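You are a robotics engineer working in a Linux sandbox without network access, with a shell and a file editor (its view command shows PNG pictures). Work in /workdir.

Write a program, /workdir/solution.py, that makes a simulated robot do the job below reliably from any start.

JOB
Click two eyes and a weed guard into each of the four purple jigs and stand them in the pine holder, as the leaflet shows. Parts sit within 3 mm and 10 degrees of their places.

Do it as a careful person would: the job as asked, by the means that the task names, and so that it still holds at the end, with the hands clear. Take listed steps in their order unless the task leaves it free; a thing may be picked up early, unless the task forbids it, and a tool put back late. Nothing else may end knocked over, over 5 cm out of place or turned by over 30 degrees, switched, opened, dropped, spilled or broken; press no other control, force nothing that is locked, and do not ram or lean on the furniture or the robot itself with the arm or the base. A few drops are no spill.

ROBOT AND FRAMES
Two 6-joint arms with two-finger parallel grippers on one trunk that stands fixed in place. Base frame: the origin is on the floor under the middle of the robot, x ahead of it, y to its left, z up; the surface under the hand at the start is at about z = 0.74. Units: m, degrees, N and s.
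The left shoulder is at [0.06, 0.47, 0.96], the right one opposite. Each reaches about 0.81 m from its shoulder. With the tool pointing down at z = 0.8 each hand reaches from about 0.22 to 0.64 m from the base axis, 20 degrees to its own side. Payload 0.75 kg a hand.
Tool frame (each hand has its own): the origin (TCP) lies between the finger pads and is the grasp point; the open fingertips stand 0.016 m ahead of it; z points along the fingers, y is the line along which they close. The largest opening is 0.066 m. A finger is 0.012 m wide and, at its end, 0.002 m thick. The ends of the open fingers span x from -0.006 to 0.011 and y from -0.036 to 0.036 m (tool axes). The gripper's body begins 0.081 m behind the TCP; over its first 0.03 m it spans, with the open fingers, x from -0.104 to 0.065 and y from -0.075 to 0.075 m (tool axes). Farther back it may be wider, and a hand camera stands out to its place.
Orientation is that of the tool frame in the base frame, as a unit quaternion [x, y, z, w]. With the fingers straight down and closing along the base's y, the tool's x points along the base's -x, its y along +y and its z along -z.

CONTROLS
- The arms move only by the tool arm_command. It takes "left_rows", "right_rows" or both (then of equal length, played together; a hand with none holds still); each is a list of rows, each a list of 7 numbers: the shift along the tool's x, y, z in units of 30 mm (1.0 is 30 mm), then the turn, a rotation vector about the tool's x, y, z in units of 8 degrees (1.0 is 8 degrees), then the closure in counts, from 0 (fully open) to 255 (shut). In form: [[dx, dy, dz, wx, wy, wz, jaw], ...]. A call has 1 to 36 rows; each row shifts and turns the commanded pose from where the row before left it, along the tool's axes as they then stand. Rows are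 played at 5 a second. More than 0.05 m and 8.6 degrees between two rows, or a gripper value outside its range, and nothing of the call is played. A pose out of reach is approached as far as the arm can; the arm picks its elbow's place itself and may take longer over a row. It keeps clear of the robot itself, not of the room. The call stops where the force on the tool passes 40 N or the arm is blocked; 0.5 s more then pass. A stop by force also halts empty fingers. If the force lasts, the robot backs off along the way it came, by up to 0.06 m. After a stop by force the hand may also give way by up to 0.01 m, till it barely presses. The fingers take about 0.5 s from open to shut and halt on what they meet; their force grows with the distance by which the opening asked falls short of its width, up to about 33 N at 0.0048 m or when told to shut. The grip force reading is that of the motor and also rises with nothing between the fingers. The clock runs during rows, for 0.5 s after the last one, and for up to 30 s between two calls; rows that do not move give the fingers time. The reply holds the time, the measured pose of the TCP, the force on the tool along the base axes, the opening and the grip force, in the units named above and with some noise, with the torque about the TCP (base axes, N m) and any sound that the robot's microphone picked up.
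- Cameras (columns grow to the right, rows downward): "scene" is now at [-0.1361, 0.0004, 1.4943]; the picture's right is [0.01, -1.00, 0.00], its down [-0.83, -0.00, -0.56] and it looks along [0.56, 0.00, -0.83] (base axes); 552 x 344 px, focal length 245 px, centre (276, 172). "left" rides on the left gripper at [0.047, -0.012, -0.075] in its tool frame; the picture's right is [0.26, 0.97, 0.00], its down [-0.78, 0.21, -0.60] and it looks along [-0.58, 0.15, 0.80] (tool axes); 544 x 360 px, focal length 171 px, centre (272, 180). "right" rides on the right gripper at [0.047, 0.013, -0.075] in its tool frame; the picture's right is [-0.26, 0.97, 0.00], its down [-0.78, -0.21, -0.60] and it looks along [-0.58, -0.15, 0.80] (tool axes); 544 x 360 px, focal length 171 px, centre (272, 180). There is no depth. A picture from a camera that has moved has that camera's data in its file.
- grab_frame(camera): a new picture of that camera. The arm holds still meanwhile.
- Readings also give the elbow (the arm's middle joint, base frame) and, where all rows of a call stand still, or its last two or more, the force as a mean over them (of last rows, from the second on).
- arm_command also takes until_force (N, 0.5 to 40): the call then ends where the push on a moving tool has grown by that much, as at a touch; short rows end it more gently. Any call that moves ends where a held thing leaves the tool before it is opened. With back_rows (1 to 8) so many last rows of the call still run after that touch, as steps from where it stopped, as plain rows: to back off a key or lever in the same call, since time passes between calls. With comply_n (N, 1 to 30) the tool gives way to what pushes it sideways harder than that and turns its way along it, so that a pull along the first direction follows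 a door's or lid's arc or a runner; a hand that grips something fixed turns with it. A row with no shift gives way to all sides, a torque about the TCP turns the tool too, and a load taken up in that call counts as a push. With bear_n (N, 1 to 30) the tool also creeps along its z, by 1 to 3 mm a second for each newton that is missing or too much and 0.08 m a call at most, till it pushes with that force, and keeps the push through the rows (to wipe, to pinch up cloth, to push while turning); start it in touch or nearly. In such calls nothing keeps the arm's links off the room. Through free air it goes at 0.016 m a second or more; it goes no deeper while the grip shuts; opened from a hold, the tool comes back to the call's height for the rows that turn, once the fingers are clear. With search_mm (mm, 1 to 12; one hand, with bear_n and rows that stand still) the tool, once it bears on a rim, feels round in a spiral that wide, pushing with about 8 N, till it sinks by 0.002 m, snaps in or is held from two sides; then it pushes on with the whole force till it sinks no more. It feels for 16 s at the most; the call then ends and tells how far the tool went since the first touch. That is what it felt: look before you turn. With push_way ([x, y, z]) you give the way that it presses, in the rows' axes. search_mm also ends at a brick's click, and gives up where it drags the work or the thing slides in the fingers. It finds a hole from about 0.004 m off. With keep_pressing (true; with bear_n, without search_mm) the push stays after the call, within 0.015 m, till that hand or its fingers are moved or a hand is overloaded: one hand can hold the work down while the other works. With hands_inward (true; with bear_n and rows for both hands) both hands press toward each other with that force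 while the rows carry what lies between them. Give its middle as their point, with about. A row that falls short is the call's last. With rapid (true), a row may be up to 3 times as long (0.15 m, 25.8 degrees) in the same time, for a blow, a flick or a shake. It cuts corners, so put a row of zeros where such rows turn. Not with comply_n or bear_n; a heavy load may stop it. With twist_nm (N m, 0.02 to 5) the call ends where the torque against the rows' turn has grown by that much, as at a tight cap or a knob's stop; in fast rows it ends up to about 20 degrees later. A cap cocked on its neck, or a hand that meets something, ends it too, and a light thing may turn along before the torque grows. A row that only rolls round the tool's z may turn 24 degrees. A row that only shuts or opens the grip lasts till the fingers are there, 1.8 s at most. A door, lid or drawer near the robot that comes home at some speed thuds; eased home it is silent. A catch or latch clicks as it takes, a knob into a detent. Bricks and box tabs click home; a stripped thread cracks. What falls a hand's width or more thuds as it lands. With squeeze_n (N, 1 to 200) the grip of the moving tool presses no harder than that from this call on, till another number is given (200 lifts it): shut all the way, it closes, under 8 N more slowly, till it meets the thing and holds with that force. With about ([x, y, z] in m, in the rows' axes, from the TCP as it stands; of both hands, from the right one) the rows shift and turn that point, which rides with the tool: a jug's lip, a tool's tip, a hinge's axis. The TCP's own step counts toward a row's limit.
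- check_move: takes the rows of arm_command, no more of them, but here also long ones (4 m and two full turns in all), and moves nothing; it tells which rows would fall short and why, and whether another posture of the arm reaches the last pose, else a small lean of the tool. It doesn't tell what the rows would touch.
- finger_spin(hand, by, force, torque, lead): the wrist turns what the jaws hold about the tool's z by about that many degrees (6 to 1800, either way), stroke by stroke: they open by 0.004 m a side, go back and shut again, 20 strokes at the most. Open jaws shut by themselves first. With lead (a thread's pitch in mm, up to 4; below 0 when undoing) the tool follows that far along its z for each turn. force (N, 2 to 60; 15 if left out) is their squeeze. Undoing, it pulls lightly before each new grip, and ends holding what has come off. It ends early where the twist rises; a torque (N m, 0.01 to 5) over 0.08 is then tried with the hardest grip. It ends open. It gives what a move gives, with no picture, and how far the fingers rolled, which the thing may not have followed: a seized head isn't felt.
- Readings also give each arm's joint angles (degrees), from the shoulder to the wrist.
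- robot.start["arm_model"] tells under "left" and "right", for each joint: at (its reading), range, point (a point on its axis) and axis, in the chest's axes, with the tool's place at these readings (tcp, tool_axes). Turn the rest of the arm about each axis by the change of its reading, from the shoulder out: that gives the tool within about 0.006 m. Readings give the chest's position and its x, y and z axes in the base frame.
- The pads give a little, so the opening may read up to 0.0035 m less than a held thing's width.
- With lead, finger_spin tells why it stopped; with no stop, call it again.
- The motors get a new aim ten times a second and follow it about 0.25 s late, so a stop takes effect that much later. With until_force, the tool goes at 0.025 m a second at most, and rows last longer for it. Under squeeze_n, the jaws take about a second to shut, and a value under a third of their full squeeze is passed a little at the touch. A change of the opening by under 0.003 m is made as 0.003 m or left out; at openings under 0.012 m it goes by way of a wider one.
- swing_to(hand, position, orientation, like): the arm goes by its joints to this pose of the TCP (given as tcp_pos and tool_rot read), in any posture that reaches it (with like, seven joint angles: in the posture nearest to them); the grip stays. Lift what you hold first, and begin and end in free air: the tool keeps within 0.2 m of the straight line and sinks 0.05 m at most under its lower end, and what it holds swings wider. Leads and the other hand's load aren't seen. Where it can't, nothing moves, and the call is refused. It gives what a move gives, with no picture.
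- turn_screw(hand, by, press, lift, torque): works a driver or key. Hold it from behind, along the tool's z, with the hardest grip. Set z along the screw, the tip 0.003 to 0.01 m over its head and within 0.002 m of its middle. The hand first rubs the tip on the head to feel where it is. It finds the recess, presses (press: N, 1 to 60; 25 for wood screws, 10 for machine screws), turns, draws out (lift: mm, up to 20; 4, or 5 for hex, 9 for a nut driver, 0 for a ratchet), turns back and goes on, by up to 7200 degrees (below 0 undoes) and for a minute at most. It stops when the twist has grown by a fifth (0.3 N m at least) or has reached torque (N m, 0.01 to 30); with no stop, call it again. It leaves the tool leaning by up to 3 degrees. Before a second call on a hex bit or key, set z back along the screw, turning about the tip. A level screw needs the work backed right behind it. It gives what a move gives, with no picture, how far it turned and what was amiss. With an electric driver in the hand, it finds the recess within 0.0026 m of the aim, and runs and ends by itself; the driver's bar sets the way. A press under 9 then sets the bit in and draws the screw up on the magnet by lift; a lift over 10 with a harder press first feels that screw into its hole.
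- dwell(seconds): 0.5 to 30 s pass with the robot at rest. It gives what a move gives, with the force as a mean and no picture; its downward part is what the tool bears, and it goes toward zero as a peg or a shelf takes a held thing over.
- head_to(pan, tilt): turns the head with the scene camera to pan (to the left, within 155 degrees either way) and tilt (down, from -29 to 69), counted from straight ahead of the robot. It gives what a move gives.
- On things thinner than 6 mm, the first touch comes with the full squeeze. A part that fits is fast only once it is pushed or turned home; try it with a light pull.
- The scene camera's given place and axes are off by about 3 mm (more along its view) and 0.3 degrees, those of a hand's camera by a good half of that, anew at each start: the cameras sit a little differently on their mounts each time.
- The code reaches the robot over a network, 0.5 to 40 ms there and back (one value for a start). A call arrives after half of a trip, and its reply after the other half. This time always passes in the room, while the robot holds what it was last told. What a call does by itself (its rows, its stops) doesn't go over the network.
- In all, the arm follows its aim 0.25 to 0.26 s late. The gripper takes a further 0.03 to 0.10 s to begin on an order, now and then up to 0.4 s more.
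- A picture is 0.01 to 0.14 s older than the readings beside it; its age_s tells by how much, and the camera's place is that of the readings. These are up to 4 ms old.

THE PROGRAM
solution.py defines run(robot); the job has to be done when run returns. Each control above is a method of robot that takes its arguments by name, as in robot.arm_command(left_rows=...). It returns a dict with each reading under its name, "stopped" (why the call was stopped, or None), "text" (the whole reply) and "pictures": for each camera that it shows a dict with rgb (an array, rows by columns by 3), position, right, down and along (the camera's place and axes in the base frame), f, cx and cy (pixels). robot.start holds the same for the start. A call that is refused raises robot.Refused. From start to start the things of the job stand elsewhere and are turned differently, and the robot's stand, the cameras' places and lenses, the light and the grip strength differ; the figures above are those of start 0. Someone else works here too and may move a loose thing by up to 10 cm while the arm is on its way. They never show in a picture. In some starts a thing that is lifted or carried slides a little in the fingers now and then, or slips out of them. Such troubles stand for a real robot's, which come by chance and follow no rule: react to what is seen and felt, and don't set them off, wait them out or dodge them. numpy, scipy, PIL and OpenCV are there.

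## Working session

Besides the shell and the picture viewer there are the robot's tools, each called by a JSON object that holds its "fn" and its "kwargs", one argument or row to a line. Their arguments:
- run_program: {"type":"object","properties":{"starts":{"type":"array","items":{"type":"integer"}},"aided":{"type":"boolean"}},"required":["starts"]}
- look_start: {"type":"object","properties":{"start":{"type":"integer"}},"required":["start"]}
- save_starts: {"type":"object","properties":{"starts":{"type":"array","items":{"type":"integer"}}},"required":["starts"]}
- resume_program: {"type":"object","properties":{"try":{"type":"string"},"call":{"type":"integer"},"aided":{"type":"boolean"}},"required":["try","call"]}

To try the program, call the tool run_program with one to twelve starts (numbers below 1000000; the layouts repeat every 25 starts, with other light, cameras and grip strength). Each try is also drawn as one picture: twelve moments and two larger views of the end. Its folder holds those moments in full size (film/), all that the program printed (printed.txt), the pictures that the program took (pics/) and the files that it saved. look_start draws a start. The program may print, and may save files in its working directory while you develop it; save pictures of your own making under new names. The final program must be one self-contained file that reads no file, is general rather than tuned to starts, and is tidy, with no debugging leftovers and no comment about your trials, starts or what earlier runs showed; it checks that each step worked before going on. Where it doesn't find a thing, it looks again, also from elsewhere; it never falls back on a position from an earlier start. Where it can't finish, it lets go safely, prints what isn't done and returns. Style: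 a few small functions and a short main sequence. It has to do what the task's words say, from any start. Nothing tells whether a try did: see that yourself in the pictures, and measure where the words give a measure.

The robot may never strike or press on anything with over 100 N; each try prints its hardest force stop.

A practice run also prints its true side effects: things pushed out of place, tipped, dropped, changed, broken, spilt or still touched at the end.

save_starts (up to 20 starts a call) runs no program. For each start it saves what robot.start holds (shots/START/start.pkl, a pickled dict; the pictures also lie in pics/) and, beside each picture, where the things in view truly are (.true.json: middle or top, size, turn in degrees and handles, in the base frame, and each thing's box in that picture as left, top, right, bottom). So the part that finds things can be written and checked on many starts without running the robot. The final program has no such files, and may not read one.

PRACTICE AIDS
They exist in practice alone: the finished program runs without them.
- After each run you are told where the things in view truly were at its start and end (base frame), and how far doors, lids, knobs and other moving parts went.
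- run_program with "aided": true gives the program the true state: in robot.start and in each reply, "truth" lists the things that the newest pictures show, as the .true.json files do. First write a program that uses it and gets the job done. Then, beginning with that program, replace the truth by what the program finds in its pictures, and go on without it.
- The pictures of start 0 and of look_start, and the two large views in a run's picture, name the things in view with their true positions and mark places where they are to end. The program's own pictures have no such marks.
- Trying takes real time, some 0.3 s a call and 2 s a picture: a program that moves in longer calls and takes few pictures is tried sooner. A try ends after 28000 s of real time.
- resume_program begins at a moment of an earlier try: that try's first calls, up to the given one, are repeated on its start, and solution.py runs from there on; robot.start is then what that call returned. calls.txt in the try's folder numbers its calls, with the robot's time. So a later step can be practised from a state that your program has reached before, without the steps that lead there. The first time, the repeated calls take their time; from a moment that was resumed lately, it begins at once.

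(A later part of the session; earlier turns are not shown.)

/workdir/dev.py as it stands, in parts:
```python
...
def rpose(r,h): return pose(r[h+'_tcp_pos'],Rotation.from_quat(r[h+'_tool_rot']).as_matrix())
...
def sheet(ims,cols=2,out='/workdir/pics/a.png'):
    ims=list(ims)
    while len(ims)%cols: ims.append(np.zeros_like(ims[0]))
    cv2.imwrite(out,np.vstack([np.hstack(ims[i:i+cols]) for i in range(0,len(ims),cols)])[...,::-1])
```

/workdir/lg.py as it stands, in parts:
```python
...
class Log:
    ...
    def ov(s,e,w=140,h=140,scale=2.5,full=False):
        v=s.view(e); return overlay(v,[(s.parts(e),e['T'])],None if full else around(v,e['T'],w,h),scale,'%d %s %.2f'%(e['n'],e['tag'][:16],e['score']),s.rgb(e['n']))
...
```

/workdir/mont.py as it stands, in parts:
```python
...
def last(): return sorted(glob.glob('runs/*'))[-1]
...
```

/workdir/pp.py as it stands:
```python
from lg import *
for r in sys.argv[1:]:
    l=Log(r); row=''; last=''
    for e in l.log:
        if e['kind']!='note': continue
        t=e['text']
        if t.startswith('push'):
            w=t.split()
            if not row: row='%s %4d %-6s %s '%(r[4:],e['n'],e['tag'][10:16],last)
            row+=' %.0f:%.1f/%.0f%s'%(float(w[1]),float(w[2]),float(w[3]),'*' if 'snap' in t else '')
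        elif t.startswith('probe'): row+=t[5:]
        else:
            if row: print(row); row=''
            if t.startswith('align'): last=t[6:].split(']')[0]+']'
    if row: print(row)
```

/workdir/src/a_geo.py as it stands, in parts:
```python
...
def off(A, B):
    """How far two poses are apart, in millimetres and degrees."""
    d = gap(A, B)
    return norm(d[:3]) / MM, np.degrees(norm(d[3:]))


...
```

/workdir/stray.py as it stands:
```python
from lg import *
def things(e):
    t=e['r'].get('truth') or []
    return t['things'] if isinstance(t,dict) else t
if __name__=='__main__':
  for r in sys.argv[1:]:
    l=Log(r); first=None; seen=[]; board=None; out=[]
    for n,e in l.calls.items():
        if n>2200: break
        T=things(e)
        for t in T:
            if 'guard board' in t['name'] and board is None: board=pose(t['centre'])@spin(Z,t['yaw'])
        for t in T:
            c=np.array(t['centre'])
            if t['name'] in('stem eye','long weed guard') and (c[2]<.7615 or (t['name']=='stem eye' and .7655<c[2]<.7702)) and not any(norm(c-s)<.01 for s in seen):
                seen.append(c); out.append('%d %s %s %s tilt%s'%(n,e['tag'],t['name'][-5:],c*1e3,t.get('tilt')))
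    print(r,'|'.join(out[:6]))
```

```bash
cd /workdir; cat dev.py; python - <<'E'
from lg import *
for r,a,b in [('55',58,66),('55',255,283),('71',676,684),('71',1012,1019),('72',447,455),('72',1051,1058),('60',655,665),('57',655,665),('47',1768,1778)]:
    l=Log('028_start'+r); print(r)
    for n in range(a,b):
        e=l.calls[n]; rd=e['r']
        if 'left_tcp_pos' not in rd: print(n,e['control']); continue
        L,R=rpose(rd,'left'),rpose(rd,'right')
        d=inv(R)@L
        print(n,e['control'][:4],'wL %.1f wR %.1f'%(rd['left_width']*1e3,rd['right_width']*1e3),(d[:3,3]*1e3).round(1),np.degrees(Rotation.from_matrix(d[:3,:3]).as_rotvec()).round(1),(R[:3,:3].T@rd['right_ft_force']).round(),[x for x in e['extra'] if x!='taken'])
E
```

```text
import glob,pickle,sys,json,time
for _f in sorted(glob.glob('/workdir/src/[a-y]_*.py')): exec(compile(open(_f).read(),_f,'exec'))
np.set_printoptions(linewidth=220,suppress=True,precision=2)
def fmt(T): return '%s %s'%((T[:3,3]*1e3).round(1),np.degrees(Rotation.from_matrix(T[:3,:3]).as_rotvec()).round(1))
def shot(s): return pickle.load(open(f'/workdir/shots/{s}/start.pkl','rb'))
def rpose(r,h): return pose(r[h+'_tcp_pos'],Rotation.from_quat(r[h+'_tool_rot']).as_matrix())
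def draw(rgb,sets=(),crop=None,scale=3,gamma=.7):
    im=np.clip(255*(np.clip(rgb,0,255)/255.)**gamma,0,255).astype(np.uint8)
    x0,y0,x1,y1=crop or (0,0,im.shape[1],im.shape[0])
    im=cv2.resize(im[y0:y1,x0:x1],None,fx=scale,fy=scale,interpolation=cv2.INTER_CUBIC)
    for uv,c in zip(sets,[(0,255,0),(255,0,0),(0,200,255),(255,255,0),(255,0,255),(255,255,255)]*5):
        for u in np.reshape(uv,(-1,2)):
            if np.abs(u).max()<3000: cv2.circle(im,tuple(np.round(((u-[x0,y0]+.5)*scale-.5)*16).astype(int).tolist()),13,c,-1,cv2.LINE_AA,4)
    return im
def overlay(v,items,crop=None,scale=3,text='',rgb=None):
    g=[];b=[]
    for parts,T in items:
        e=v.edges(parts,T); o,s=v.measure(e,2); ok=(np.abs(o)<.9)&(s>8); g.append(e.pixels[ok]); b.append(e.pixels[~ok])
    im=draw(v.rgb if rgb is None else rgb,[np.vstack(g),np.vstack(b)] if g else [],crop,scale)
    cv2.putText(im,text,(3,14),0,.45,(255,255,0),1); return im
def around(v,T,w=140,h=140):
    c=v.pixels(T[:3,3]); x0=int(np.clip(c[0]-w/2,0,544-w)); y0=int(np.clip(c[1]-h/2,0,360-h)); return x0,y0,x0+w,y0+h
def sheet(ims,cols=2,out='/workdir/pics/a.png'):
    ims=list(ims)
    while len(ims)%cols: ims.append(np.zeros_like(ims[0]))
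    cv2.imwrite(out,np.vstack([np.hstack(ims[i:i+cols]) for i in range(0,len(ims),cols)])[...,::-1])
55
58 arm_ wL 22.7 wR 11.5 [-10.9 -25.3  51.5] [-175.   -15.5   -6.4] [ 12.  -8. -12.] []
59 arm_ wL 22.7 wR 11.5 [-11.  -25.5  51.5] [-174.8  -15.4   -6.3] [ 11.  -8. -14.] []
60 arm_ wL 22.7 wR 11.5 [-11.4 -25.2  51.2] [-175.   -15.6   -6.2] [ 11.  -8. -16.] []
61 arm_ wL 22.7 wR 11.5 [-11.1 -25.2  51.6] [-175.   -15.3   -6.5] [ 11.  -9. -16.] []
62 arm_ wL 22.7 wR 11.5 [-11.1 -24.8  50.4] [-174.7  -15.5   -6.3] [ 11.  -9. -21.] ['heard: snap']
63 arm_ wL 22.7 wR 11.5 [-12.  -24.5  51.1] [-176.6  -15.5   -8.9] [-13.   5.   7.] ['heard: pop']
64 arm_ wL 22.7 wR 24.5 [-14.6 -26.1  50. ] [-176.6  -15.7   -9.2] [-13.   6.   8.] ['heard: thud']
65 arm_ wL 22.7 wR 24.5 [-16.2 -26.6  69.3] [-176.6  -15.9   -9.8] [-1.  1. -0.] []
55
255 arm_ wL 22.7 wR 11.5 [ -6.9 -29.7  45.6] [-167.1  -11.3   -3.1] [  9.  -6. -11.] []
256 arm_ wL 22.7 wR 11.5 [ -7.  -29.9  45.7] [-167.1  -11.5   -3.8] [ 10.  -6. -12.] []
257 arm_ wL 22.7 wR 11.5 [ -6.9 -29.7  45.8] [-167.2  -11.9   -3.9] [ 10.  -6. -14.] []
258 arm_ wL 22.7 wR 11.5 [ -6.7 -29.4  45.6] [-166.7  -12.2   -3.3] [ 12.  -6. -17.] []
259 arm_ wL 22.7 wR 11.5 [ -7.3 -29.6  45.6] [-166.7  -11.8   -3.4] [ 12.  -8. -18.] []
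260 arm_ wL 22.7 wR 11.5 [ -7.7 -28.9  45.6] [-166.9  -11.8   -3.5] [ 12.  -7. -20.] []
261 arm_ wL 22.7 wR 11.5 [ -7.8 -29.2  45.7] [-167.   -11.8   -3.6] [ 12.  -7. -23.] []
262 arm_ wL 22.7 wR 11.5 [ -7.9 -28.4  45.8] [-166.8  -11.9   -3.6] [ 13.  -7. -24.] []
263 arm_ wL 22.7 wR 11.5 [ -8.1 -28.8  46.1] [-166.9  -11.8   -3.9] [ 14.  -9. -26.] []
264 arm_ wL 22.7 wR 11.5 [ -7.9 -28.7  46.3] [-166.7  -11.9   -3.7] [ 14.  -8. -28.] []
265 arm_ wL 22.7 wR 11.5 [ -8.1 -28.1  46.6] [-167.1  -12.1   -3.3] [ 13.  -9. -29.] []
266 arm_ wL 22.7 wR 11.5 [ -8.7 -27.7  47. ] [-166.7  -12.3   -3.5] [ 15.  -9. -31.] []
267 arm_ wL 22.7 wR 11.5 [ -6.7 -29.3  44.9] [-168.8  -12.1   -5.6] [-3.  0.  8.] ['heard: snap']
268 arm_ wL 22.7 wR 11.5 [ -6.5 -28.8  44.8] [-169.2  -11.4   -4.6] [-3. -0.  8.] []
269 arm_ wL 22.7 wR 11.5 [ -6.4 -28.7  45. ] [-169.1  -11.5   -4.5] [-2. -2.  7.] []
270 grab_frame
271 arm_ wL 22.7 wR 11.5 [ -6.5 -29.5  44.4] [-168.7  -11.    -4.8] [-5.  2.  9.] []
272 arm_ wL 22.7 wR 11.5 [ -6.3 -29.5  44.3] [-168.9  -10.5   -4.9] [-1. -1.  8.] []
273 grab_frame
274 arm_ wL 22.7 wR 11.5 [ -6.7 -29.4  45.7] [-169.4  -10.6   -5.5] [-4.  2. 13.] []
275 arm_ wL 22.7 wR 11.5 [ -6.9 -29.4  45.9] [-169.4  -10.3   -5.9] [-2.  0. 10.] []
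276 grab_frame
277 arm_ wL 22.7 wR 11.5 [ -5.4 -30.6  45.2] [-168.3  -10.5   -4.3] [-5.  2. 15.] []
278 arm_ wL 22.7 wR 11.5 [ -5.5 -30.5  45.2] [-168.4  -10.8   -4. ] [-4.  1. 12.] []
279 grab_frame
280 arm_ wL 22.5 wR 11.5 [-12.3 -23.3  76.7] [-166.2  -10.8   -1.7] [-2.  1. -0.] ['heard: pop']
281 arm_ wL 22.5 wR 11.5 [-17.4 -22.9  75.2] [-166.5  -11.2   -2.3] [ 2. -0. -0.] []
282 grab_frame
71
676 arm_ wL 22.5 wR 11.5 [ -1.3 -18.8  39.7] [174.8  25.1  15.4] [ 11. -10. -13.] []
677 arm_ wL 22.5 wR 11.5 [ -0.9 -18.6  39.6] [174.9  25.1  15.2] [ 12. -11. -16.] []
678 arm_ wL 22.5 wR 11.5 [ -1.3 -18.6  39.7] [174.8  24.8  15.6] [ 10. -11. -17.] []
679 arm_ wL 22.5 wR 11.5 [ -1.2 -18.5  39.8] [174.7  24.9  15.1] [ 12. -13. -20.] []
680 arm_ wL 22.3 wR 11.5 [  0.1 -17.7  34. ] [174.4  24.5  15.6] [ 10. -10. -17.] ['heard: snap']
681 arm_ wL 22.3 wR 11.5 [ -0.7 -17.3  36. ] [171.3  23.6  17.5] [-15.  12.   5.] ['heard: pop']
682 arm_ wL 22.3 wR 24.6 [ -1.  -16.8  36. ] [171.2  24.2  17.6] [-12.  11.   5.] []
683 arm_ wL 22.3 wR 24.6 [  1.5 -13.4  56.6] [171.   23.8  17.7] [-9.  8.  2.] []
71
1012 arm_ wL 22.5 wR 11.5 [ -3.9 -16.2  35.3] [169.6  25.4   4.3] [  5. -11. -13.] []
1013 arm_ wL 22.5 wR 11.5 [ -4.6 -16.4  35.6] [169.5  25.5   4.9] [  6. -11. -15.] []
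1014 arm_ wL 22.5 wR 11.5 [ -3.8 -15.9  35.1] [169.7  25.3   4. ] [  5. -14. -20.] []
1015 arm_ wL 22.5 wR 11.5 [ -3.9 -15.7  35.2] [169.4  25.7   4.5] [  7. -14. -20.] ['heard: snap']
1016 arm_ wL 22.5 wR 11.5 [ -4.6 -15.2  36.6] [166.8  25.1   5.3] [-9. 12.  6.] ['heard: pop']
1017 arm_ wL 22.5 wR 24.6 [ -4.7 -16.6  35.4] [166.4  25.1   5.4] [-7.  9.  5.] ['heard: thud']
1018 arm_ wL 22.5 wR 24.6 [ -4.2 -17.4  55.6] [166.5  25.    5.5] [-2.  2.  2.] []
72
447 arm_ wL 22.4 wR 11.6 [14.6 16.9 36.1] [-178.1  -23.8    1.6] [ 2. -6. -9.] []
448 arm_ wL 22.4 wR 11.6 [14.8 17.1 35.9] [-178.3  -22.9    1.7] [  3. -12. -12.] []
449 arm_ wL 22.4 wR 11.6 [14.8 16.8 35.5] [-178.3  -23.2    1.4] [  3. -12. -14.] []
450 arm_ wL 22.4 wR 11.6 [14.8 16.6 35.6] [-177.9  -23.     1.3] [  3. -10. -16.] []
451 arm_ wL 22.4 wR 11.6 [14.9 17.  34.5] [-177.9  -23.6    0.8] [  4. -13. -19.] ['heard: snap']
452 arm_ wL 22.4 wR 11.6 [14.4 17.4 36.3] [177.   23.1  -0.7] [-8. 12.  9.] ['heard: pop']
453 arm_ wL 22.4 wR 24.4 [14.7 17.5 36.5] [177.   23.1  -0.7] [-0. -0. -1.] []
454 arm_ wL 22.4 wR 24.4 [12.4 18.1 56. ] [176.9  23.2  -0.4] [-3.  2.  1.] []
72
1051 arm_ wL 22.4 wR 11.6 [15.1 15.8 32.9] [175.9  36.9  -7.8] [  4. -12.  -8.] []
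1052 arm_ wL 22.4 wR 11.6 [15.  15.9 33. ] [-175.9  -36.8    7.9] [  4. -11. -10.] []
1053 grab_frame
1054 arm_ wL 22.4 wR 11.6 [15.  15.6 32.3] [-175.8  -37.4    7.4] [  4. -12.  -9.] []
1055 arm_ wL 22.4 wR 11.6 [15.1 15.5 31.3] [-175.7  -36.5    7.9] [  4.  -9. -11.] ['heard: snap']
1056 arm_ wL 22.4 wR 11.6 [14.9 15.8 31.4] [174.9  36.6  -7.9] [-6. 12.  6.] ['heard: pop']
1057 arm_ wL 22.4 wR 24.4 [15.4 14.4 30.5] [174.8  36.4  -7.7] [-1.  1.  0.] ['heard: thud']
60
655 arm_ wL 11.5 wR 4.4 [ 3.9 29.5 47.7] [95.5 -6.3 46. ] [-8.  2. -5.] []
656 arm_ wL 11.5 wR 4.4 [ 3.2 29.9 48.1] [96.  -6.  46.5] [-7.  3. -7.] []
657 arm_ wL 11.5 wR 4.4 [ 3.2 29.7 48.1] [95.9 -5.7 46.4] [ 4. -3. -9.] []
658 arm_ wL 11.5 wR 4.4 [ 3.4 29.1 48.1] [95.9 -5.8 46.5] [ 16.  -7. -11.] []
659 arm_ wL 11.5 wR 4.4 [ 3.2 29.2 47.7] [95.9 -5.7 46.5] [-1. -1. -9.] []
660 arm_ wL 11.5 wR 4.4 [ 2.9 29.4 47.5] [95.7 -6.  46.5] [  5.  -3. -12.] []
661 arm_ wL 11.5 wR 4.4 [ 2.5 30.1 47.2] [95.6 -5.9 46.7] [ -6.   1. -13.] []
662 arm_ wL 11.5 wR 4.6 [ 2.7 30.  47.2] [96.1 -6.2 46.4] [ -8.   1. -14.] []
663 arm_ wL 11.5 wR 4.6 [-5.3 27.3 17.7] [96.2 -6.1 48.1] [ 7. -2. -3.] ['heard: pop']
664 arm_ wL 11.5 wR 4.4 [-9.4 24.4 15.1] [96.2 -6.6 47.5] [-20.   4.   7.] []
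57
655 arm_ wL 22.6 wR 11.6 [ 7.4 -6.  22.9] [-176.5  -17.9   -2.8] [  5. -12. -14.] []
656 arm_ wL 22.6 wR 11.6 [ 7.5 -6.2 23.1] [-176.2  -18.1   -2.4] [  5. -12. -16.] []
657 arm_ wL 22.6 wR 11.6 [ 7.5 -6.3 22.9] [-176.2  -18.    -2.5] [  4. -12. -17.] []
658 arm_ wL 22.6 wR 11.6 [ 7.7 -6.3 22.7] [-176.3  -17.8   -2.3] [  4. -11. -18.] []
659 arm_ wL 22.6 wR 11.6 [ 7.3 -6.1 22. ] [-176.8  -17.5   -2.6] [  4.  -9. -19.] []
660 arm_ wL 22.6 wR 11.6 [ 7.4 -6.2 22. ] [-176.4  -18.1   -2.6] [  5. -12. -22.] []
661 arm_ wL 22.6 wR 11.6 [ 7.5 -6.2 22.2] [-176.2  -17.9   -2.8] [  4. -13. -24.] []
662 arm_ wL 22.6 wR 11.6 [ 7.7 -5.4 20.6] [-176.7  -18.    -2.5] [  4. -13. -24.] ['heard: snap']
663 arm_ wL 22.6 wR 11.6 [ 7.3 -4.8 21.6] [177.1  18.1   2.6] [-7. 13.  6.] ['heard: pop']
664 arm_ wL 22.6 wR 23.6 [ 7.9 -6.4 20.8] [177.   17.7   2.7] [ 0. -2. -2.] ['heard: snap']
47
1768 arm_ wL 11.3 wR 4.3 [32.6 21.2 71.6] [110.4  -7.3  32.1] [ 2. -2.  0.] ['stops so far: 1, the hardest at 40 N']
1769 grab_frame
1770 arm_ wL 11.3 wR 4.3 [29.  18.1 73.1] [110.2  -7.4  32.3] [-0.  2.  2.] ['stops so far: 1, the hardest at 40 N']
1771 grab_frame
1772 arm_ wL 11.3 wR 4.3 [21.8 19.2 56.8] [110.3  -7.1  32. ] [-1.  2.  1.] ['stops so far: 1, the hardest at 40 N']
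1773 arm_ wL 11.3 wR 4.3 [20.6 19.  55.4] [110.2  -7.6  32. ] [-2.  3.  3.] ['stops so far: 1, the hardest at 40 N']
1774 grab_frame
1775 arm_ wL 11.3 wR 4.3 [14.9 17.7 47. ] [111.1  -9.2  31.8] [ 2. -2.  0.] ['heard: pop', 'stops so far: 1, the hardest at 40 N']
1776 arm_ wL 11.3 wR 4.3 [15.6 21.4 44.9] [110.6  -9.3  31.6] [-2.  1.  1.] ['heard: thud', 'stops so far: 1, the hardest at 40 N']
1777 grab_frame
```

```bash
cd /workdir; cat > /tmp/w.py <<'E'
import sys; sys.path.insert(0,'/workdir')
from lg import *
def w(r,a,b):
    l=Log(r); print(r)
    for e in l.log:
        n=e['n']
        if not a<=n<b: continue
        if e['kind']=='note': print('     ',e['tag'],e['text'][:100]); continue
        if e['kind']!='call': print('      ',e['hand'][0],e['fn'][:4],'%.2f'%e['score'],(e['T'][:3,3]*1e3).round(1)); continue
        rd=e['r']
        if 'left_tcp_pos' not in rd: continue
        L,R=rpose(rd,'left'),rpose(rd,'right')
        d=inv(R)@L
        print(n,'t%.0f'%rd['time'],'wL %.1f wR %.1f'%(rd['left_width']*1e3,rd['right_width']*1e3),'L',(L[:3,3]*1e3).round(),'R',(R[:3,3]*1e3).round(),(R[:3,:3].T@rd['right_ft_force']).round(),[x for x in e['extra'] if x!='taken' and 'so far' not in x])
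if __name__=='__main__':
    a=sys.argv[1:]
    for i in range(0,len(a),3): w(a[i],int(a[i+1]),int(a[i+2]))
E
python /tmp/w.py 028_start56 728 740 028_start60 245 267 028_start72 1692 1702
```

```text
028_start56
728 t1074 wL 22.7 wR 11.5 L [529.  32. 988.] R [ 531. -308.  846.] [-6.  1.  0.] []
       r insp 0.83 [ 4.2  0.1 17.5]
      fit:right,right eye begin
730 t1078 wL 22.7 wR 11.5 L [517.   5. 962.] R [ 530. -308.  846.] [-5.  1.  1.] []
       l insp 0.73 [ 2.1  0.3 10.1]
732 t1085 wL 22.7 wR 11.3 L [517.   5. 962.] R [ 511. -100.  972.] [-2. -1. -1.] []
       r insp 0.74 [ 6.8  0.1 17.5]
       r find 0.86 [13.9  3.  90.4]
734 t1087 wL 22.7 wR 11.3 L [517.   5. 962.] R [516. -76. 972.] [-1. -2. -0.] []
       r insp 0.78 [ 6.9  0.1 17.5]
       r upda 0.82 [ 3.1  0.3 66.1]
      fit:right,right eye align [-1.6 -0.5 -0.7] [ 0.2 -0.6 -0.1]
736 t1088 wL 22.7 wR 0.0 L [517.   5. 962.] R [517. -57. 969.] [-1. -1.  1.] ['heard: thud', 'stopped in row 3 (right hand): the held thing left the tool; the commanded pose is now the measured one']
737 t1089 wL 22.7 wR 0.0 L [516.   6. 962.] R [517. -57. 969.] [ 0. -1. -0.] []
738 t1090 wL 22.7 wR 0.0 L [516.   6. 962.] R [516. -57. 968.] [-3. -2. -1.] []
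      fit:right,right eye EXC Trouble('the right arm was stopped: stopped in row 3 (right hand): the held thing left the tool;
       LOST right eye
739 t1092 wL 22.7 wR 0.0 L [517.   6. 962.] R [ 514. -106.  972.] [1. 3. 2.] []
028_start60
245 t317 wL 21.2 wR 4.6 L [432.   0. 953.] R [436. -44. 988.] [ 4.  2. -3.] []
246 t318 wL 21.2 wR 4.6 L [433.   1. 953.] R [437. -44. 988.] [-5.  0.  2.] []
       r insp 0.74 [10.6  0.3 28.1]
       r upda 0.63 [19.9 -1.  53.5]
      fit:right,guard align [0.1 2.1 0.5] [-1.   0.3  1.7]
248 t319 wL 21.2 wR 4.6 L [433.   1. 953.] R [438. -44. 988.] [ 4.  2. -2.] []
249 t321 wL 21.2 wR 4.6 L [433.   1. 952.] R [438. -44. 987.] [ 4.  1. -5.] []
       r insp 0.81 [10.4  0.2 28.7]
       r upda 0.61 [20.1 -1.  52.9]
      fit:right,guard align [ 0.8  2.2 -0. ] [-1.2  0.9  1.8]
251 t322 wL 21.2 wR 4.6 L [434.   3. 952.] R [440. -40. 986.] [  9.   4. -13.] []
      fit:right,guard push 5.99 7.39 16.08 
      fit:right,guard probe
252 t324 wL 21.2 wR 4.6 L [435.   4. 951.] R [441. -38. 985.] [  7.   4. -13.] []
      fit:right,guard push 8.99 7.41 15.25 
      fit:right,guard probe
253 t325 wL 21.2 wR 4.6 L [437.   5. 951.] R [442. -38. 985.] [-0.  1. -9.] []
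      fit:right,guard push 11.99 7.33 9.59 
      fit:right,guard probe
254 t327 wL 21.2 wR 4.6 L [431.   1. 952.] R [438. -45. 987.] [-0. -0.  1.] []
255 t328 wL 21.2 wR 4.6 L [432.   1. 952.] R [440. -44. 987.] [-7.  0.  2.] []
256 t330 wL 21.2 wR 4.6 L [432.   1. 951.] R [440. -46. 985.] [-4.  0.  2.] []
       r insp 0.77 [10.6  0.3 28.6]
       r upda 0.65 [22.3  0.8 55.2]
      fit:right,guard align [2.2 1.9 2.6] [-2.8  2.9  3.7]
258 t331 wL 20.9 wR 4.6 L [432.   1. 952.] R [438. -48. 980.] [ 2.  1. -0.] []
       r insp 0.77 [10.7  0.3 27.9]
       r upda 0.23 [22.2  1.1 50.7]
       r upda 0.79 [21.2  2.7 52.1]
      fit:right,guard align [ 5.1  2.2 -1.3] [-7.5  9.2  5.2]
260 t333 wL 20.2 wR 4.6 L [432.   0. 952.] R [435. -58. 971.] [-2. -1.  4.] []
261 t334 wL 20.0 wR 4.6 L [432.   0. 952.] R [433. -57. 971.] [ 1. -1. -1.] []
       r insp 0.74 [10.4  0.3 28.7]
       r upda 0.27 [19.8  4.7 58.7]
       r upda 0.76 [20.8  7.1 53.4]
      fit:right,guard align [4.8 0.8 0.7] [-13.    7.4   8.9]
263 t336 wL 19.3 wR 4.6 L [431.   0. 952.] R [427. -61. 960.] [ 1. -2.  1.] []
264 t338 wL 0.0 wR 4.6 L [432.   0. 953.] R [428. -61. 960.] [ 0.  0. -1.] ['heard: thud, thud', 'stopped in row 4 (left hand): the held thing left the tool; the commanded pose is now the measured one']
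265 t338 wL 0.0 wR 4.6 L [432.   0. 953.] R [428. -61. 960.] [ 0.  0. -1.] []
266 t339 wL 0.0 wR 4.6 L [432.   0. 953.] R [428. -61. 960.] [ 0. -2.  0.] []
      fit:right,guard EXC Trouble('the right arm was stopped: stopped in row 4 (left hand): the held thing left the tool; 
       LOST left jig
028_start72
1692 t2273 wL 22.4 wR 18.5 L [ 458.   21. 1002.] R [ 622. -304.  798.] [ 4. -0.  1.] []
1693 t2274 wL 22.4 wR 18.5 L [ 458.   21. 1002.] R [ 623. -304.  796.] [-6.  1.  5.] []
       r upda 0.88 [10.2  0.7 28. ]
      fetch_part:right,guard align [ 0.  -0.7  0.8] [ 0.1 -0.   0.2]
1695 t2276 wL 22.4 wR 4.6 L [ 458.   21. 1002.] R [ 622. -304.  796.] [-6. -0.  2.] []
      fetch_part:right,guard width 4.60
1696 t2278 wL 22.4 wR 4.6 L [ 458.   21. 1002.] R [ 622. -304.  810.] [-5.  2.  5.] []
1697 t2280 wL 22.4 wR 4.6 L [ 458.   21. 1002.] R [ 622. -304.  863.] [-9.  1.  4.] []
       r insp 0.83 [10.1  0.1 29. ]
      fit:right,guard begin
1699 t2287 wL 0.0 wR 4.6 L [433.  55. 914.] R [ 621. -304.  861.] [ 0.  0. -1.] ['heard: thud, thud', 'stopped in row 33 (left hand): the held thing left the tool; the commanded pose is now the measured one']
1700 t2288 wL 0.0 wR 4.6 L [433.  55. 914.] R [ 621. -304.  861.] [ 1. -0.  1.] ['heard: thud']
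1701 t2289 wL 0.0 wR 4.6 L [433.  55. 914.] R [ 621. -304.  862.] [-2.  0.  0.] []
      fit:right,guard EXC Trouble('the left arm was stopped: stopped in row 33 (left hand): the held thing left the tool; 
       LOST left jig
```

```bash
cd /workdir; cat > /tmp/sl.py <<'E'
import sys; sys.path.insert(0,'/workdir')
from lg import *
# changes of the in-hand pose between looks, without a push in between
for r in sys.argv[1:]:
    l=Log(r); last={}; out=[]; ez=[]
    for e in l.log:
        if e['n']>2200: break
        if e['kind']=='note' and e['text'].startswith(('width','push')): last={}
        if e['kind']=='track' and e['fn']=='inspect':
            h=e['hand']; nm={2:'eye',3:'guard'}.get(len(e['parts']),'jig')
            mm,dg=off(e['T0'],e['T'])
            if h not in last and nm=='eye' and 'fetch' in e['tag']: ez.append(e['T'][2,3]*1e3)
            if h in last and (mm>1.8 or dg>5 or e['score']<last[h]-.25) and e['score']>.3: out.append('%d %s %s %.1fmm %.0fdeg %.2f'%(e['n'],e['tag'][:5],nm,mm,dg,e['score']))
            last[h]=e['score']
    print(r,np.round(ez,1),'|'.join(out[:8]))
E
python /tmp/sl.py $(ls runs | grep "^02[78]") | cut -c1-330
```

```text
027_start25 [16.  17.  16.7 16.7 16.1 16.6 16.7 17.3] 333 stand jig 0.5mm 7deg 0.83|709 take_ jig 3.6mm 6deg 0.67|941 take_ jig 1.9mm 3deg 0.68|1104 take_ jig 1.8mm 4deg 0.78|1136 take_ jig 1.3mm 8deg 0.65
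027_start26 [16.3 16.7] 605 take_ jig 0.3mm 9deg 0.71|669 take_ jig 1.9mm 7deg 0.62|874 take_ jig 0.4mm 8deg 0.52|918 take_ jig 1.6mm 9deg 0.50|1258 take_ jig 1.1mm 7deg 0.64|1306 take_ jig 0.5mm 7deg 0.62|1366 take_ jig 2.1mm 4deg 0.65|1606 take_ jig 1.1mm 8deg 0.73
027_start28 [15.7 15.4 16.8 16.5 17.3 17.1 16.3 16. ] 422 take_ jig 0.5mm 7deg 0.69
027_start29 [16.  15.5 15.8 15.6 15.5 16.6 16.5 15.5] 115 take_ jig 3.0mm 6deg 0.74|377 stand jig 5.0mm 2deg 0.68|379 stand jig 1.9mm 1deg 0.55|382 stand jig 2.2mm 2deg 0.62|678 stand jig 4.7mm 2deg 0.67|681 stand jig 2.1mm 1deg 0.69|686 stand jig 2.2mm 1deg 0.67|689 stand jig 1.8mm 1deg 0.67Traceback (most recent call last):
  File "/tmp/sl.py", line 5, in <module>
    l=Log(r); last={}; out=[]; ez=[]
  File "/workdir/lg.py", line 7, in __init__
    s.log,s.cl=pickle.load(open(s.dir+'/log.pkl','rb'))
                           ~~~~^^^^^^^^^^^^^^^^^^^^^^^
FileNotFoundError: [Errno 2] No such file or directory: '/workdir/runs/027_start31/log.pkl'
```

```bash
cd /workdir; python pp.py $(ls runs | grep "^027") > /tmp/p27.txt; python pp.py $(ls runs | grep "^028") > /tmp/p28.txt; python - <<'E'
import re,collections
for f in ('/tmp/p27.txt','/tmp/p28.txt'):
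    tr=collections.defaultdict(list); k=0; last=None
    for x in open(f):
        kind='guard' if 'guard' in x else 'eye'
        if int(x.split()[1])>2200: continue
        k+=1
        if '*' in x: tr[kind].append(k); k=0
    for kind in tr: print(f,kind,sorted(collections.Counter(tr[kind]).items()))
E
grep guard /tmp/p28.txt | awk '{print $1,$2}' | tr '\n' ' ' | cut -c1-100; python sm.py 028_start60 | head -20 | cut -c1-250
```

```text
/tmp/p27.txt eye [(1, 21), (2, 3), (3, 1), (4, 1)]
/tmp/p27.txt guard [(1, 7), (2, 5), (5, 1)]
/tmp/p28.txt eye [(1, 76), (2, 6), (3, 6), (5, 2), (19, 1)]
/tmp/p28.txt guard [(1, 26), (2, 7), (3, 4), (4, 1), (5, 1), (6, 1), (10, 1), (12, 1)]
start47 210 start47 590 start47 596 start47 871 start47 1334 start47 1370 start47 1376 start47 1403 
028_start60
2 fetch_jig: al0 sc9.00 in9.00  
5 put_back:left al4 sc0.83 in0.87  width 22.50
23 fetch_part:right,eye al5 sc0.92 in0.84  width 11.50
43 fit:right,left eye al6 sc0.76 in0.71 d29 l-2.0 f24* probe 0.88 [ 0.7 -0.5 -0.2]
76 take_over:right al0 sc9.00 in9.00  
76 put_back:right al8 sc0.86 in0.81  width 7.40
105 take_over:left al0 sc9.00 in9.00  
105 put_back:left al6 sc0.83 in0.81  width 22.30
130 fetch_part:right,eye al6 sc0.89 in0.84  width 11.50
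151 fit:right,right eye al8 sc0.79 in0.71 d25 l-1.2 f24* probe 0.89 [0.3 0.3 1.4]
191 fetch_part:right,guard al8 sc0.90 in0.77  width 4.60
219 fit:right,guard al13 sc0.23 in0.36 d12 l7.3 f10 regain 0.36 0.81 [ 6.6 15.9] regain 0.61 0.74 [1.3 9. ] 264:['heard: thud, thud', 'stopped in row 4 (left hand): the held thing left the tool; the commanded pose is now the measured one'] EXC Troubl
270 fetch_jig: al0 sc9.00 in9.00  
271 put_back:right al13 sc0.69 in0.72  width 7.40
321 take_over:left al0 sc9.00 in9.00  
321 put_back:left al5 sc0.78 in0.81  width 22.50
346 fetch_part:right,guard al4 sc0.91 in0.83  width 4.60
362 fit:right,guard al3 sc0.68 in0.68 d42 l-1.7 f23* probe 0.68 [ 1.1 -0.3  0.4]
391 take_over:right al0 sc9.00 in9.00  Traceback (most recent call last):
  File "/workdir/pp.py", line 3, in <module>
    l=Log(r); row=''; last=''
  File "/workdir/lg.py", line 7, in __init__
    s.log,s.cl=pickle.load(open(s.dir+'/log.pkl','rb'))
                           ~~~~^^^^^^^^^^^^^^^^^^^^^^^
FileNotFoundError: [Errno 2] No such file or directory: '/workdir/runs/027_start31/log.pkl'
```

```bash
cd /workdir; ok=$(ls -d runs/02[78]*/log.pkl | cut -d/ -f2); python /tmp/sl.py $(echo "$ok" | tail -n +5) | cut -c1-300; python - <<'E'
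from lg import *
l=Log('028_start60')
es=[e for e in l.looks if 219<=e['n']<=264 and e['fn'] in('update','find')]
print([(e['n'],round(e['score'],2)) for e in es])
sheet([l.ov(e,150,130,2.6) for e in es[:12]],4)
E
python /tmp/w.py 028_start60 219 245 | cut -c1-150
```

```text
027_start32 [16.4 16.7] 91 take_ jig 2.1mm 3deg 0.66
027_start35 [15.8 16.3 15.9 16.9 15.7 15.8 16.2 16.7] 108 take_ jig 0.8mm 6deg 0.65|1080 take_ jig 1.0mm 5deg 0.64
027_start38 [15.3 16.8 16.4 15.7 15.4 15.7 15.5 16.7] 471 fit:r guard 1.9mm 2deg 0.54|1015 take_ jig 1.8mm 1deg 0.66
027_start46 [15.4 15.5 16.7 16.4 15.9 16.5 16.6 15.3] 681 take_ jig 2.4mm 9deg 0.61|828 take_ jig 0.5mm 6deg 0.60|911 fit:r eye 3.8mm 1deg 0.82|968 take_ jig 0.3mm 5deg 0.62
027_start47 [16.5 15.5 16.1 15.7] 400 fit:r eye 2.6mm 1deg 0.74
028_start47 [16.1 16.4 16.7 16.2 16.1 16.4 15.1 15.8] 1239 take_ jig 1.8mm 3deg 0.79|1765 fit:r jig 1.8mm 20deg 0.42
028_start53 [17.3 16.1 16.5 15.4 16.4 16.6 16.3 16.6] 694 take_ jig 2.0mm 5deg 0.82
028_start55 [15.7 15.9 16.1 16.5 16.2 15.9 16.4 15.8] 991 take_ jig 0.7mm 6deg 0.75|1312 take_ jig 2.3mm 2deg 0.53|1383 take_ jig 0.8mm 7deg 0.69
028_start56 [16.3 17.4 16.1 16.8 15.6 17.5 16.6 16.8] 123 take_ jig 1.0mm 6deg 0.74|733 fit:r eye 2.9mm 3deg 0.74|811 fit:r guard 3.2mm 2deg 0.57|883 stand jig 3.0mm 3deg 0.65|885 stand jig 2.4mm 2deg 0.65|1016 take_ jig 0.5mm 6deg 0.76
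028_start57 [16.8 16.1 17.1 15.9 15.9 16.  15.8 15.6] 404 take_ jig 0.6mm 6deg 0.63|697 take_ jig 1.7mm 6deg 0.68
028_start58 [17.3 16.6 16.6 16.3 15.6 15.7 16.4 15.9] 124 take_ jig 1.6mm 5deg 0.76|1009 take_ jig 0.9mm 6deg 0.68|1708 stand jig 2.1mm 1deg 0.79
028_start60 [16.3 15.8 15.4 16.5] 542 take_ jig 2.4mm 2deg 0.77
028_start63 [15.8 16.2 17.  15.8 15.6 16.1 16.5 16.6] 361 take_ jig 0.6mm 7deg 0.77
028_start65 [16.6 17.  16.4 16.3 15.8 16.8 16.  17. ] 1104 take_ jig 0.9mm 6deg 0.80
028_start66 [16.2 15.9 16.8 16.4 16.3 17.7 16.4 15.8] 138 take_ jig 2.8mm 3deg 0.62|393 take_ jig 0.8mm 4deg 0.53
028_start71 [16.9 16.1 16.3 16.5 16.  17.  16.1 16.7] 147 fit:r eye 2.3mm 2deg 0.63|407 take_ jig 1.0mm 6deg 0.75|710 take_ jig 0.7mm 6deg 0.71|881 stand jig 3.3mm 6deg 0.71|1097 take_ jig 1.3mm 8deg 0.66
028_start72 [17.1 16.2 16.2 16.5 16.3 16.4 16.4 16.1] 531 fit:r eye 3.0mm 1deg 0.77|1324 take_ jig 2.3mm 8deg 0.82|1373 stand jig 1.9mm 0deg 0.77|1610 take_ jig 0.4mm 9deg 0.52
[(223, np.float64(0.92)), (225, np.float64(0.8)), (227, np.float64(0.77)), (227, np.float64(0.78)), (230, np.float64(0.72)), (230, np.float64(0.74)), (232, np.float64(0.76)), (232, np.float64(0.79)), (235, np.float64(0.69)), (235, np.float64(0.72)), (238, np.float64(0.7)), (238, np.float64(0.71)), (241, np.float64(0.48)), (241, np.float64(0.68)), (244, np.float64(0.68)), (247, np.float64(0.63)), (250, np.float64(0.61)), (257, np.float64(0.65)), (259, np.float64(0.23)), (259, np.float64(0.79)), (262, np.float64(0.27)), (262, np.float64(0.76))]
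028_start60
       r insp 0.77 [10.2  0.2 30. ]
      fit:right,guard begin
220 t291 wL 21.6 wR 4.6 L [431.  -1. 953.] R [ 561. -202.  859.] [ 3. -2.  1.] []
       l insp 0.36 [ 5.2 -1.5  6.5]
       l <gen 0.80 [ 2.1  0.  16.6]
       l <gen 0.80 [ 2.1  0.  16.6]
       l <gen 0.80 [ 2.1  0.  16.6]
       l <gen 0.36 [ 2.8 -0.  14.1]
       l <gen 0.41 [ 2.2  0.2 16.1]
       l <gen 0.80 [ 2.1  0.  16.6]
       l <gen 0.80 [ 2.2  0.  16.5]
       l <gen 0.81 [ 2.2  0.  16.5]
       l <gen 0.52 [ 3.2 -0.3 14.5]
       l <gen 0.23 [5.5 0.8 7.2]
       l <gen 0.37 [ 5.3 -1.4  6.4]
       l <gen 0.40 [ 5.5 -2.3  7.9]
       l <gen 0.30 [ 5.6 -3.6  6.7]
      fit:right,guard regain 0.36 0.81 [ 6.6 15.9]
222 t296 wL 21.6 wR 4.6 L [431.  -1. 953.] R [ 406.  -61. 1052.] [-0. -0. -0.] []
       r insp 0.84 [10.1  0.2 30. ]
       r find 0.93 [ 15.1 -14.1 117.7]
224 t298 wL 21.6 wR 4.6 L [431.  -1. 953.] R [ 443.  -56. 1022.] [9. 0. 1.] []
       r insp 0.77 [10.2  0.2 30. ]
       r upda 0.80 [29.9  1.6 86.3]
      fit:right,guard align [ 1.1 -1.6  2.7] [ 0.4  1.7 -1.4]
226 t300 wL 21.6 wR 4.6 L [431.  -1. 953.] R [ 438.  -47. 1000.] [ 6.  1. -0.] []
       r insp 0.74 [10.1  0.1 29.9]
       r upda 0.77 [20.6  3.1 62.7]
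       r upda 0.78 [20.7  3.2 61.9]
      fit:right,guard align [-1.5 -2.1 -2.5] [-0.6  0.3  0.7]
228 t301 wL 21.6 wR 4.6 L [431.  -1. 953.] R [ 439.  -45. 1006.] [-8. -0.  2.] []
229 t302 wL 21.6 wR 4.6 L [431.  -1. 953.] R [ 438.  -45. 1003.] [-9. -0.  2.] []
       r insp 0.61 [10.5  0.3 29.8]
       r <gen 0.68 [10.5  0.4 29. ]
       r <gen 0.24 [14.8  8.3 30.6]
       r <gen 0.66 [10.6  0.3 29. ]
       r <gen 0.26 [ 9.9 -1.2 29. ]
       r <gen 0.24 [ 9.8 -1.7 29.1]
       r <gen 0.61 [ 4.5 -0.8 30.1]
       r <gen 0.68 [10.5  0.4 28.8]
       r <gen 0.68 [10.8  0.4 28.7]
       r <gen 0.57 [19.1  1.4 27. ]
       r <gen 0.48 [10.8 -0.5 30.3]
       r <gen 0.62 [10.9  0.4 28.2]
       r <gen 0.74 [10.6  0.3 28.7]
       r <gen 0.64 [10.8  0.5 27.9]
      fit:right,guard regain 0.61 0.74 [1.3 9. ]
       r upda 0.72 [23.3  0.8 64.4]
       r upda 0.74 [23.5  1.1 63.2]
      fit:right,guard align [-0.2  0.2  0.9] [-0.4 -1.2 -9. ]
231 t304 wL 21.6 wR 4.6 L [431.  -1. 954.] R [ 440.  -44. 1002.] [-5. -3.  3.] []
       r insp 0.71 [10.4  0.2 28.6]
       r upda 0.76 [22.9  1.6 62.5]
       r upda 0.79 [22.9  1.7 61.9]
      fit:right,guard align [ 0.8 -0.8 -1. ] [ 0.3 -0.2  0.8]
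233 t305 wL 21.6 wR 4.6 L [431.  -1. 953.] R [438. -38. 996.] [-1. -0. -0.] []
234 t307 wL 21.6 wR 4.6 L [431.  -0. 953.] R [438. -38. 995.] [-2. -1.  0.] []
       r insp 0.65 [10.5  0.2 28.7]
       r upda 0.69 [19.8 -0.3 54.4]
       r upda 0.72 [19.7 -0.3 54.5]
      fit:right,guard align [-0.2  1.7  1.3] [-1.6  0.   3.1]
236 t308 wL 21.4 wR 4.6 L [431.  -0. 953.] R [438. -38. 995.] [ 5.  2. -1.] []
237 t310 wL 21.4 wR 4.6 L [432.   0. 953.] R [439. -37. 993.] [-2.  0. -1.] []
       r insp 0.65 [10.4  0.3 28.8]
       r upda 0.70 [19.5 -0.8 52.3]
       r upda 0.71 [19.5 -0.7 51.7]
      fit:right,guard align [ 0.4  2.3 -0.8] [-1.7  1.   3.5]
239 t311 wL 21.4 wR 4.6 L [432.   0. 953.] R [439. -37. 992.] [-5.  0.  1.] []
240 t312 wL 21.4 wR 4.6 L [432.   0. 953.] R [438. -39. 991.] [11.  4. -1.] []
       r insp 0.65 [10.4  0.2 28.6]
       r upda 0.48 [18.1 -1.3 53. ]
       r upda 0.68 [18.1 -0.9 52.2]
      fit:right,guard align [ 0.6  2.8 -1.4] [-3.2  4.3  1.6]
242 t314 wL 21.4 wR 4.6 L [432.   0. 953.] R [438. -42. 990.] [-3.  0.  2.] []
243 t315 wL 21.4 wR 4.6 L [432.   0. 953.] R [437. -45. 989.] [ 1. -0. -1.] []
       r insp 0.74 [10.4  0.3 28.3]
       r upda 0.68 [18.4  0.4 54.8]
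      fit:right,guard align [-0.7  1.   1.3] [-2.2  1.8  2.8]
```

View /workdir/pics/a.png

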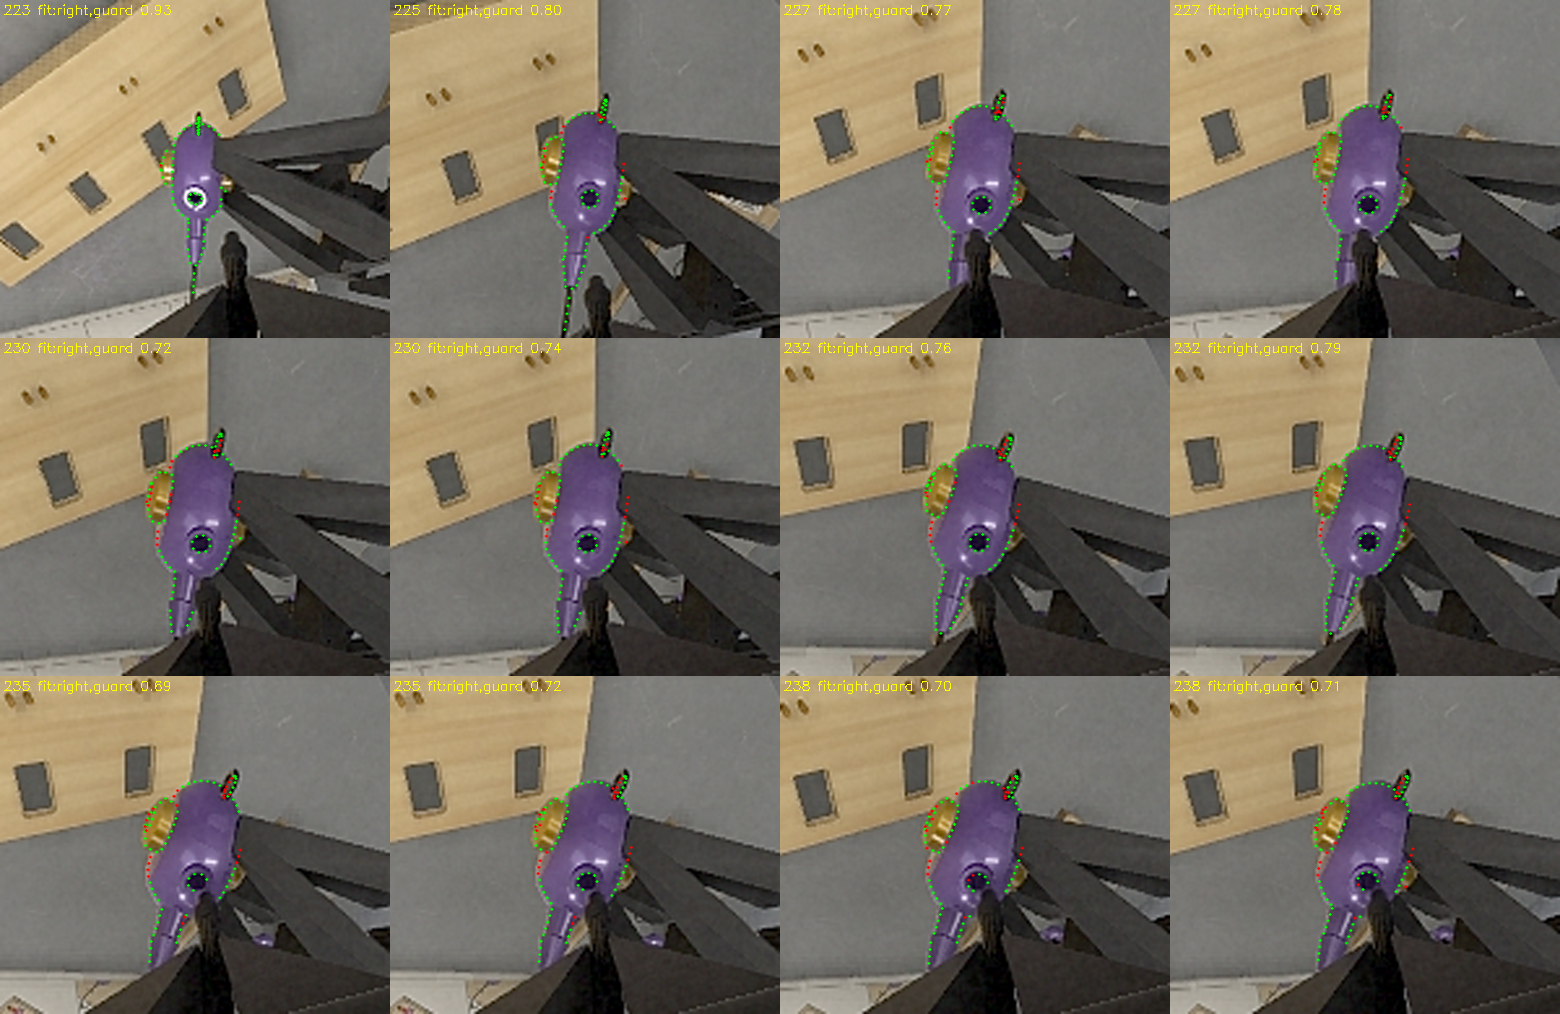

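```bash
cd /workdir; python - <<'E'
from stray import *
for r,a,b in [('028_start72',1696,1720),('028_start56',736,750),('028_start60',262,275),('028_start60',660,720),('027_start47',500,700),('028_start47',1776,1800),('028_start71',681,1100),('028_start55',63,200)]:
    l=Log(r); seen=[]; print(r)
    for n in range(a,b):
        if n not in l.calls: break
        for t in things(l.calls[n]):
            c=np.array(t['centre'])
            loose=(t['name'] in('stem eye','long weed guard') and c[2]<.7615) or ('jig' in t['name'] and 'holder' not in t['name'] and c[2]<.775)
            if loose and not any(norm(c-s)<.01 for s in seen): seen.append(c); print('  ',n,t['name'],c*1e3,t.get('tilt'))
l=Log('028_start72'); print(things(l.calls[1])[:3] or things(l.calls[4])[:3])
E
ls runs/028_start72 runs/028_start72/film; cat runs/028_start72/printed.txt | tail -5
```

```text
028_start72
   1696 jig board [561. 281. 747.] 0
   1699 musky jig [ 240. -123.   45.] 23
   1699 stem eye [242. -92.  28.] 80
   1700 musky jig [454. -62.  11.] 139
   1700 stem eye [437. -93.  19.] 50
028_start56
   736 musky jig [595. 317. 764.] 90
   736 stem eye [542.  88. 746.] 174
   736 jig board [528. 353. 747.] 0
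028_start60
   262 musky jig [553. 391. 764.] 90
   262 musky jig [603. 396. 764.] 90
   262 musky jig [646. 392. 764.] 90
   264 musky jig [464. -82. 756.] 41
   264 stem eye [ 487. -110.  759.] 50
   264 stem eye [495. -99. 747.] 130
   268 jig board [570. 396. 747.] 0
028_start60
   660 musky jig [603. 396. 764.] 90
   660 musky jig [646. 392. 764.] 90
   660 jig board [570. 396. 747.] 0
   664 musky jig [466. -32. 757.] 40
   664 stem eye [439. -11. 747.] 129
027_start47
   500 musky jig [593. 286. 764.] 90
   500 musky jig [636. 290. 764.] 90
   502 jig board [561. 281. 747.] 0
028_start47
   1776 musky jig [460. -82. 757.] 40
   1776 stem eye [435. -58. 747.] 130
   1780 jig board [561. 281. 747.] 0
028_start71
   681 musky jig [615. 339. 764.] 90
   681 jig board [545. 369. 747.] 0
   1017 stem eye [417.  32. 746.] 90
028_start55
   63 musky jig [576. 384. 764.] 90
   63 musky jig [621. 407. 764.] 90
   63 musky jig [663. 417. 764.] 90
   63 jig board [590. 396. 747.] 0
   64 stem eye [ 456. -101.  757.] 180
[{'name': 'pine jig holder', 'centre': [0.531, 0.029, 0.756], 'size': [0.29, 0.115, 0.032], 'yaw': -18.0, 'tilt': 0, 'foot_top_z': [0.74, 0.772]}, {'name': 'musky jig', 'centre': [0.501, 0.269, 0.764], 'size': [0.104, 0.019, 0.038], 'yaw': -77.0, 'tilt': 90, 'foot_top_z': [0.755, 0.774]}, {'name': 'musky jig', 'centre': [0.545, 0.272, 0.764], 'size': [0.104, 0.019, 0.038], 'yaw': -82.0, 'tilt': 90, 'foot_top_z': [0.755, 0.774]}]
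runs/028_start72:
calls.txt
film
film.png
log.pkl
pics
printed.txt
solution.py

runs/028_start72/film:
00_0s.png
01_106s.png
02_288s.png
03_525s.png
04_870s.png
05_1254s.png
06_1800s.png
07_2225s.png
08_2303s.png
09_2307s.png
10_2313s.png
11_2317s.png
Trying again: no loose jig is in sight
EXC in fetch_jig: 1717 Trouble('no loose jig is in sight')
Trying again: no loose jig is in sight
3 jigs stand in the holder
calls 1717
```

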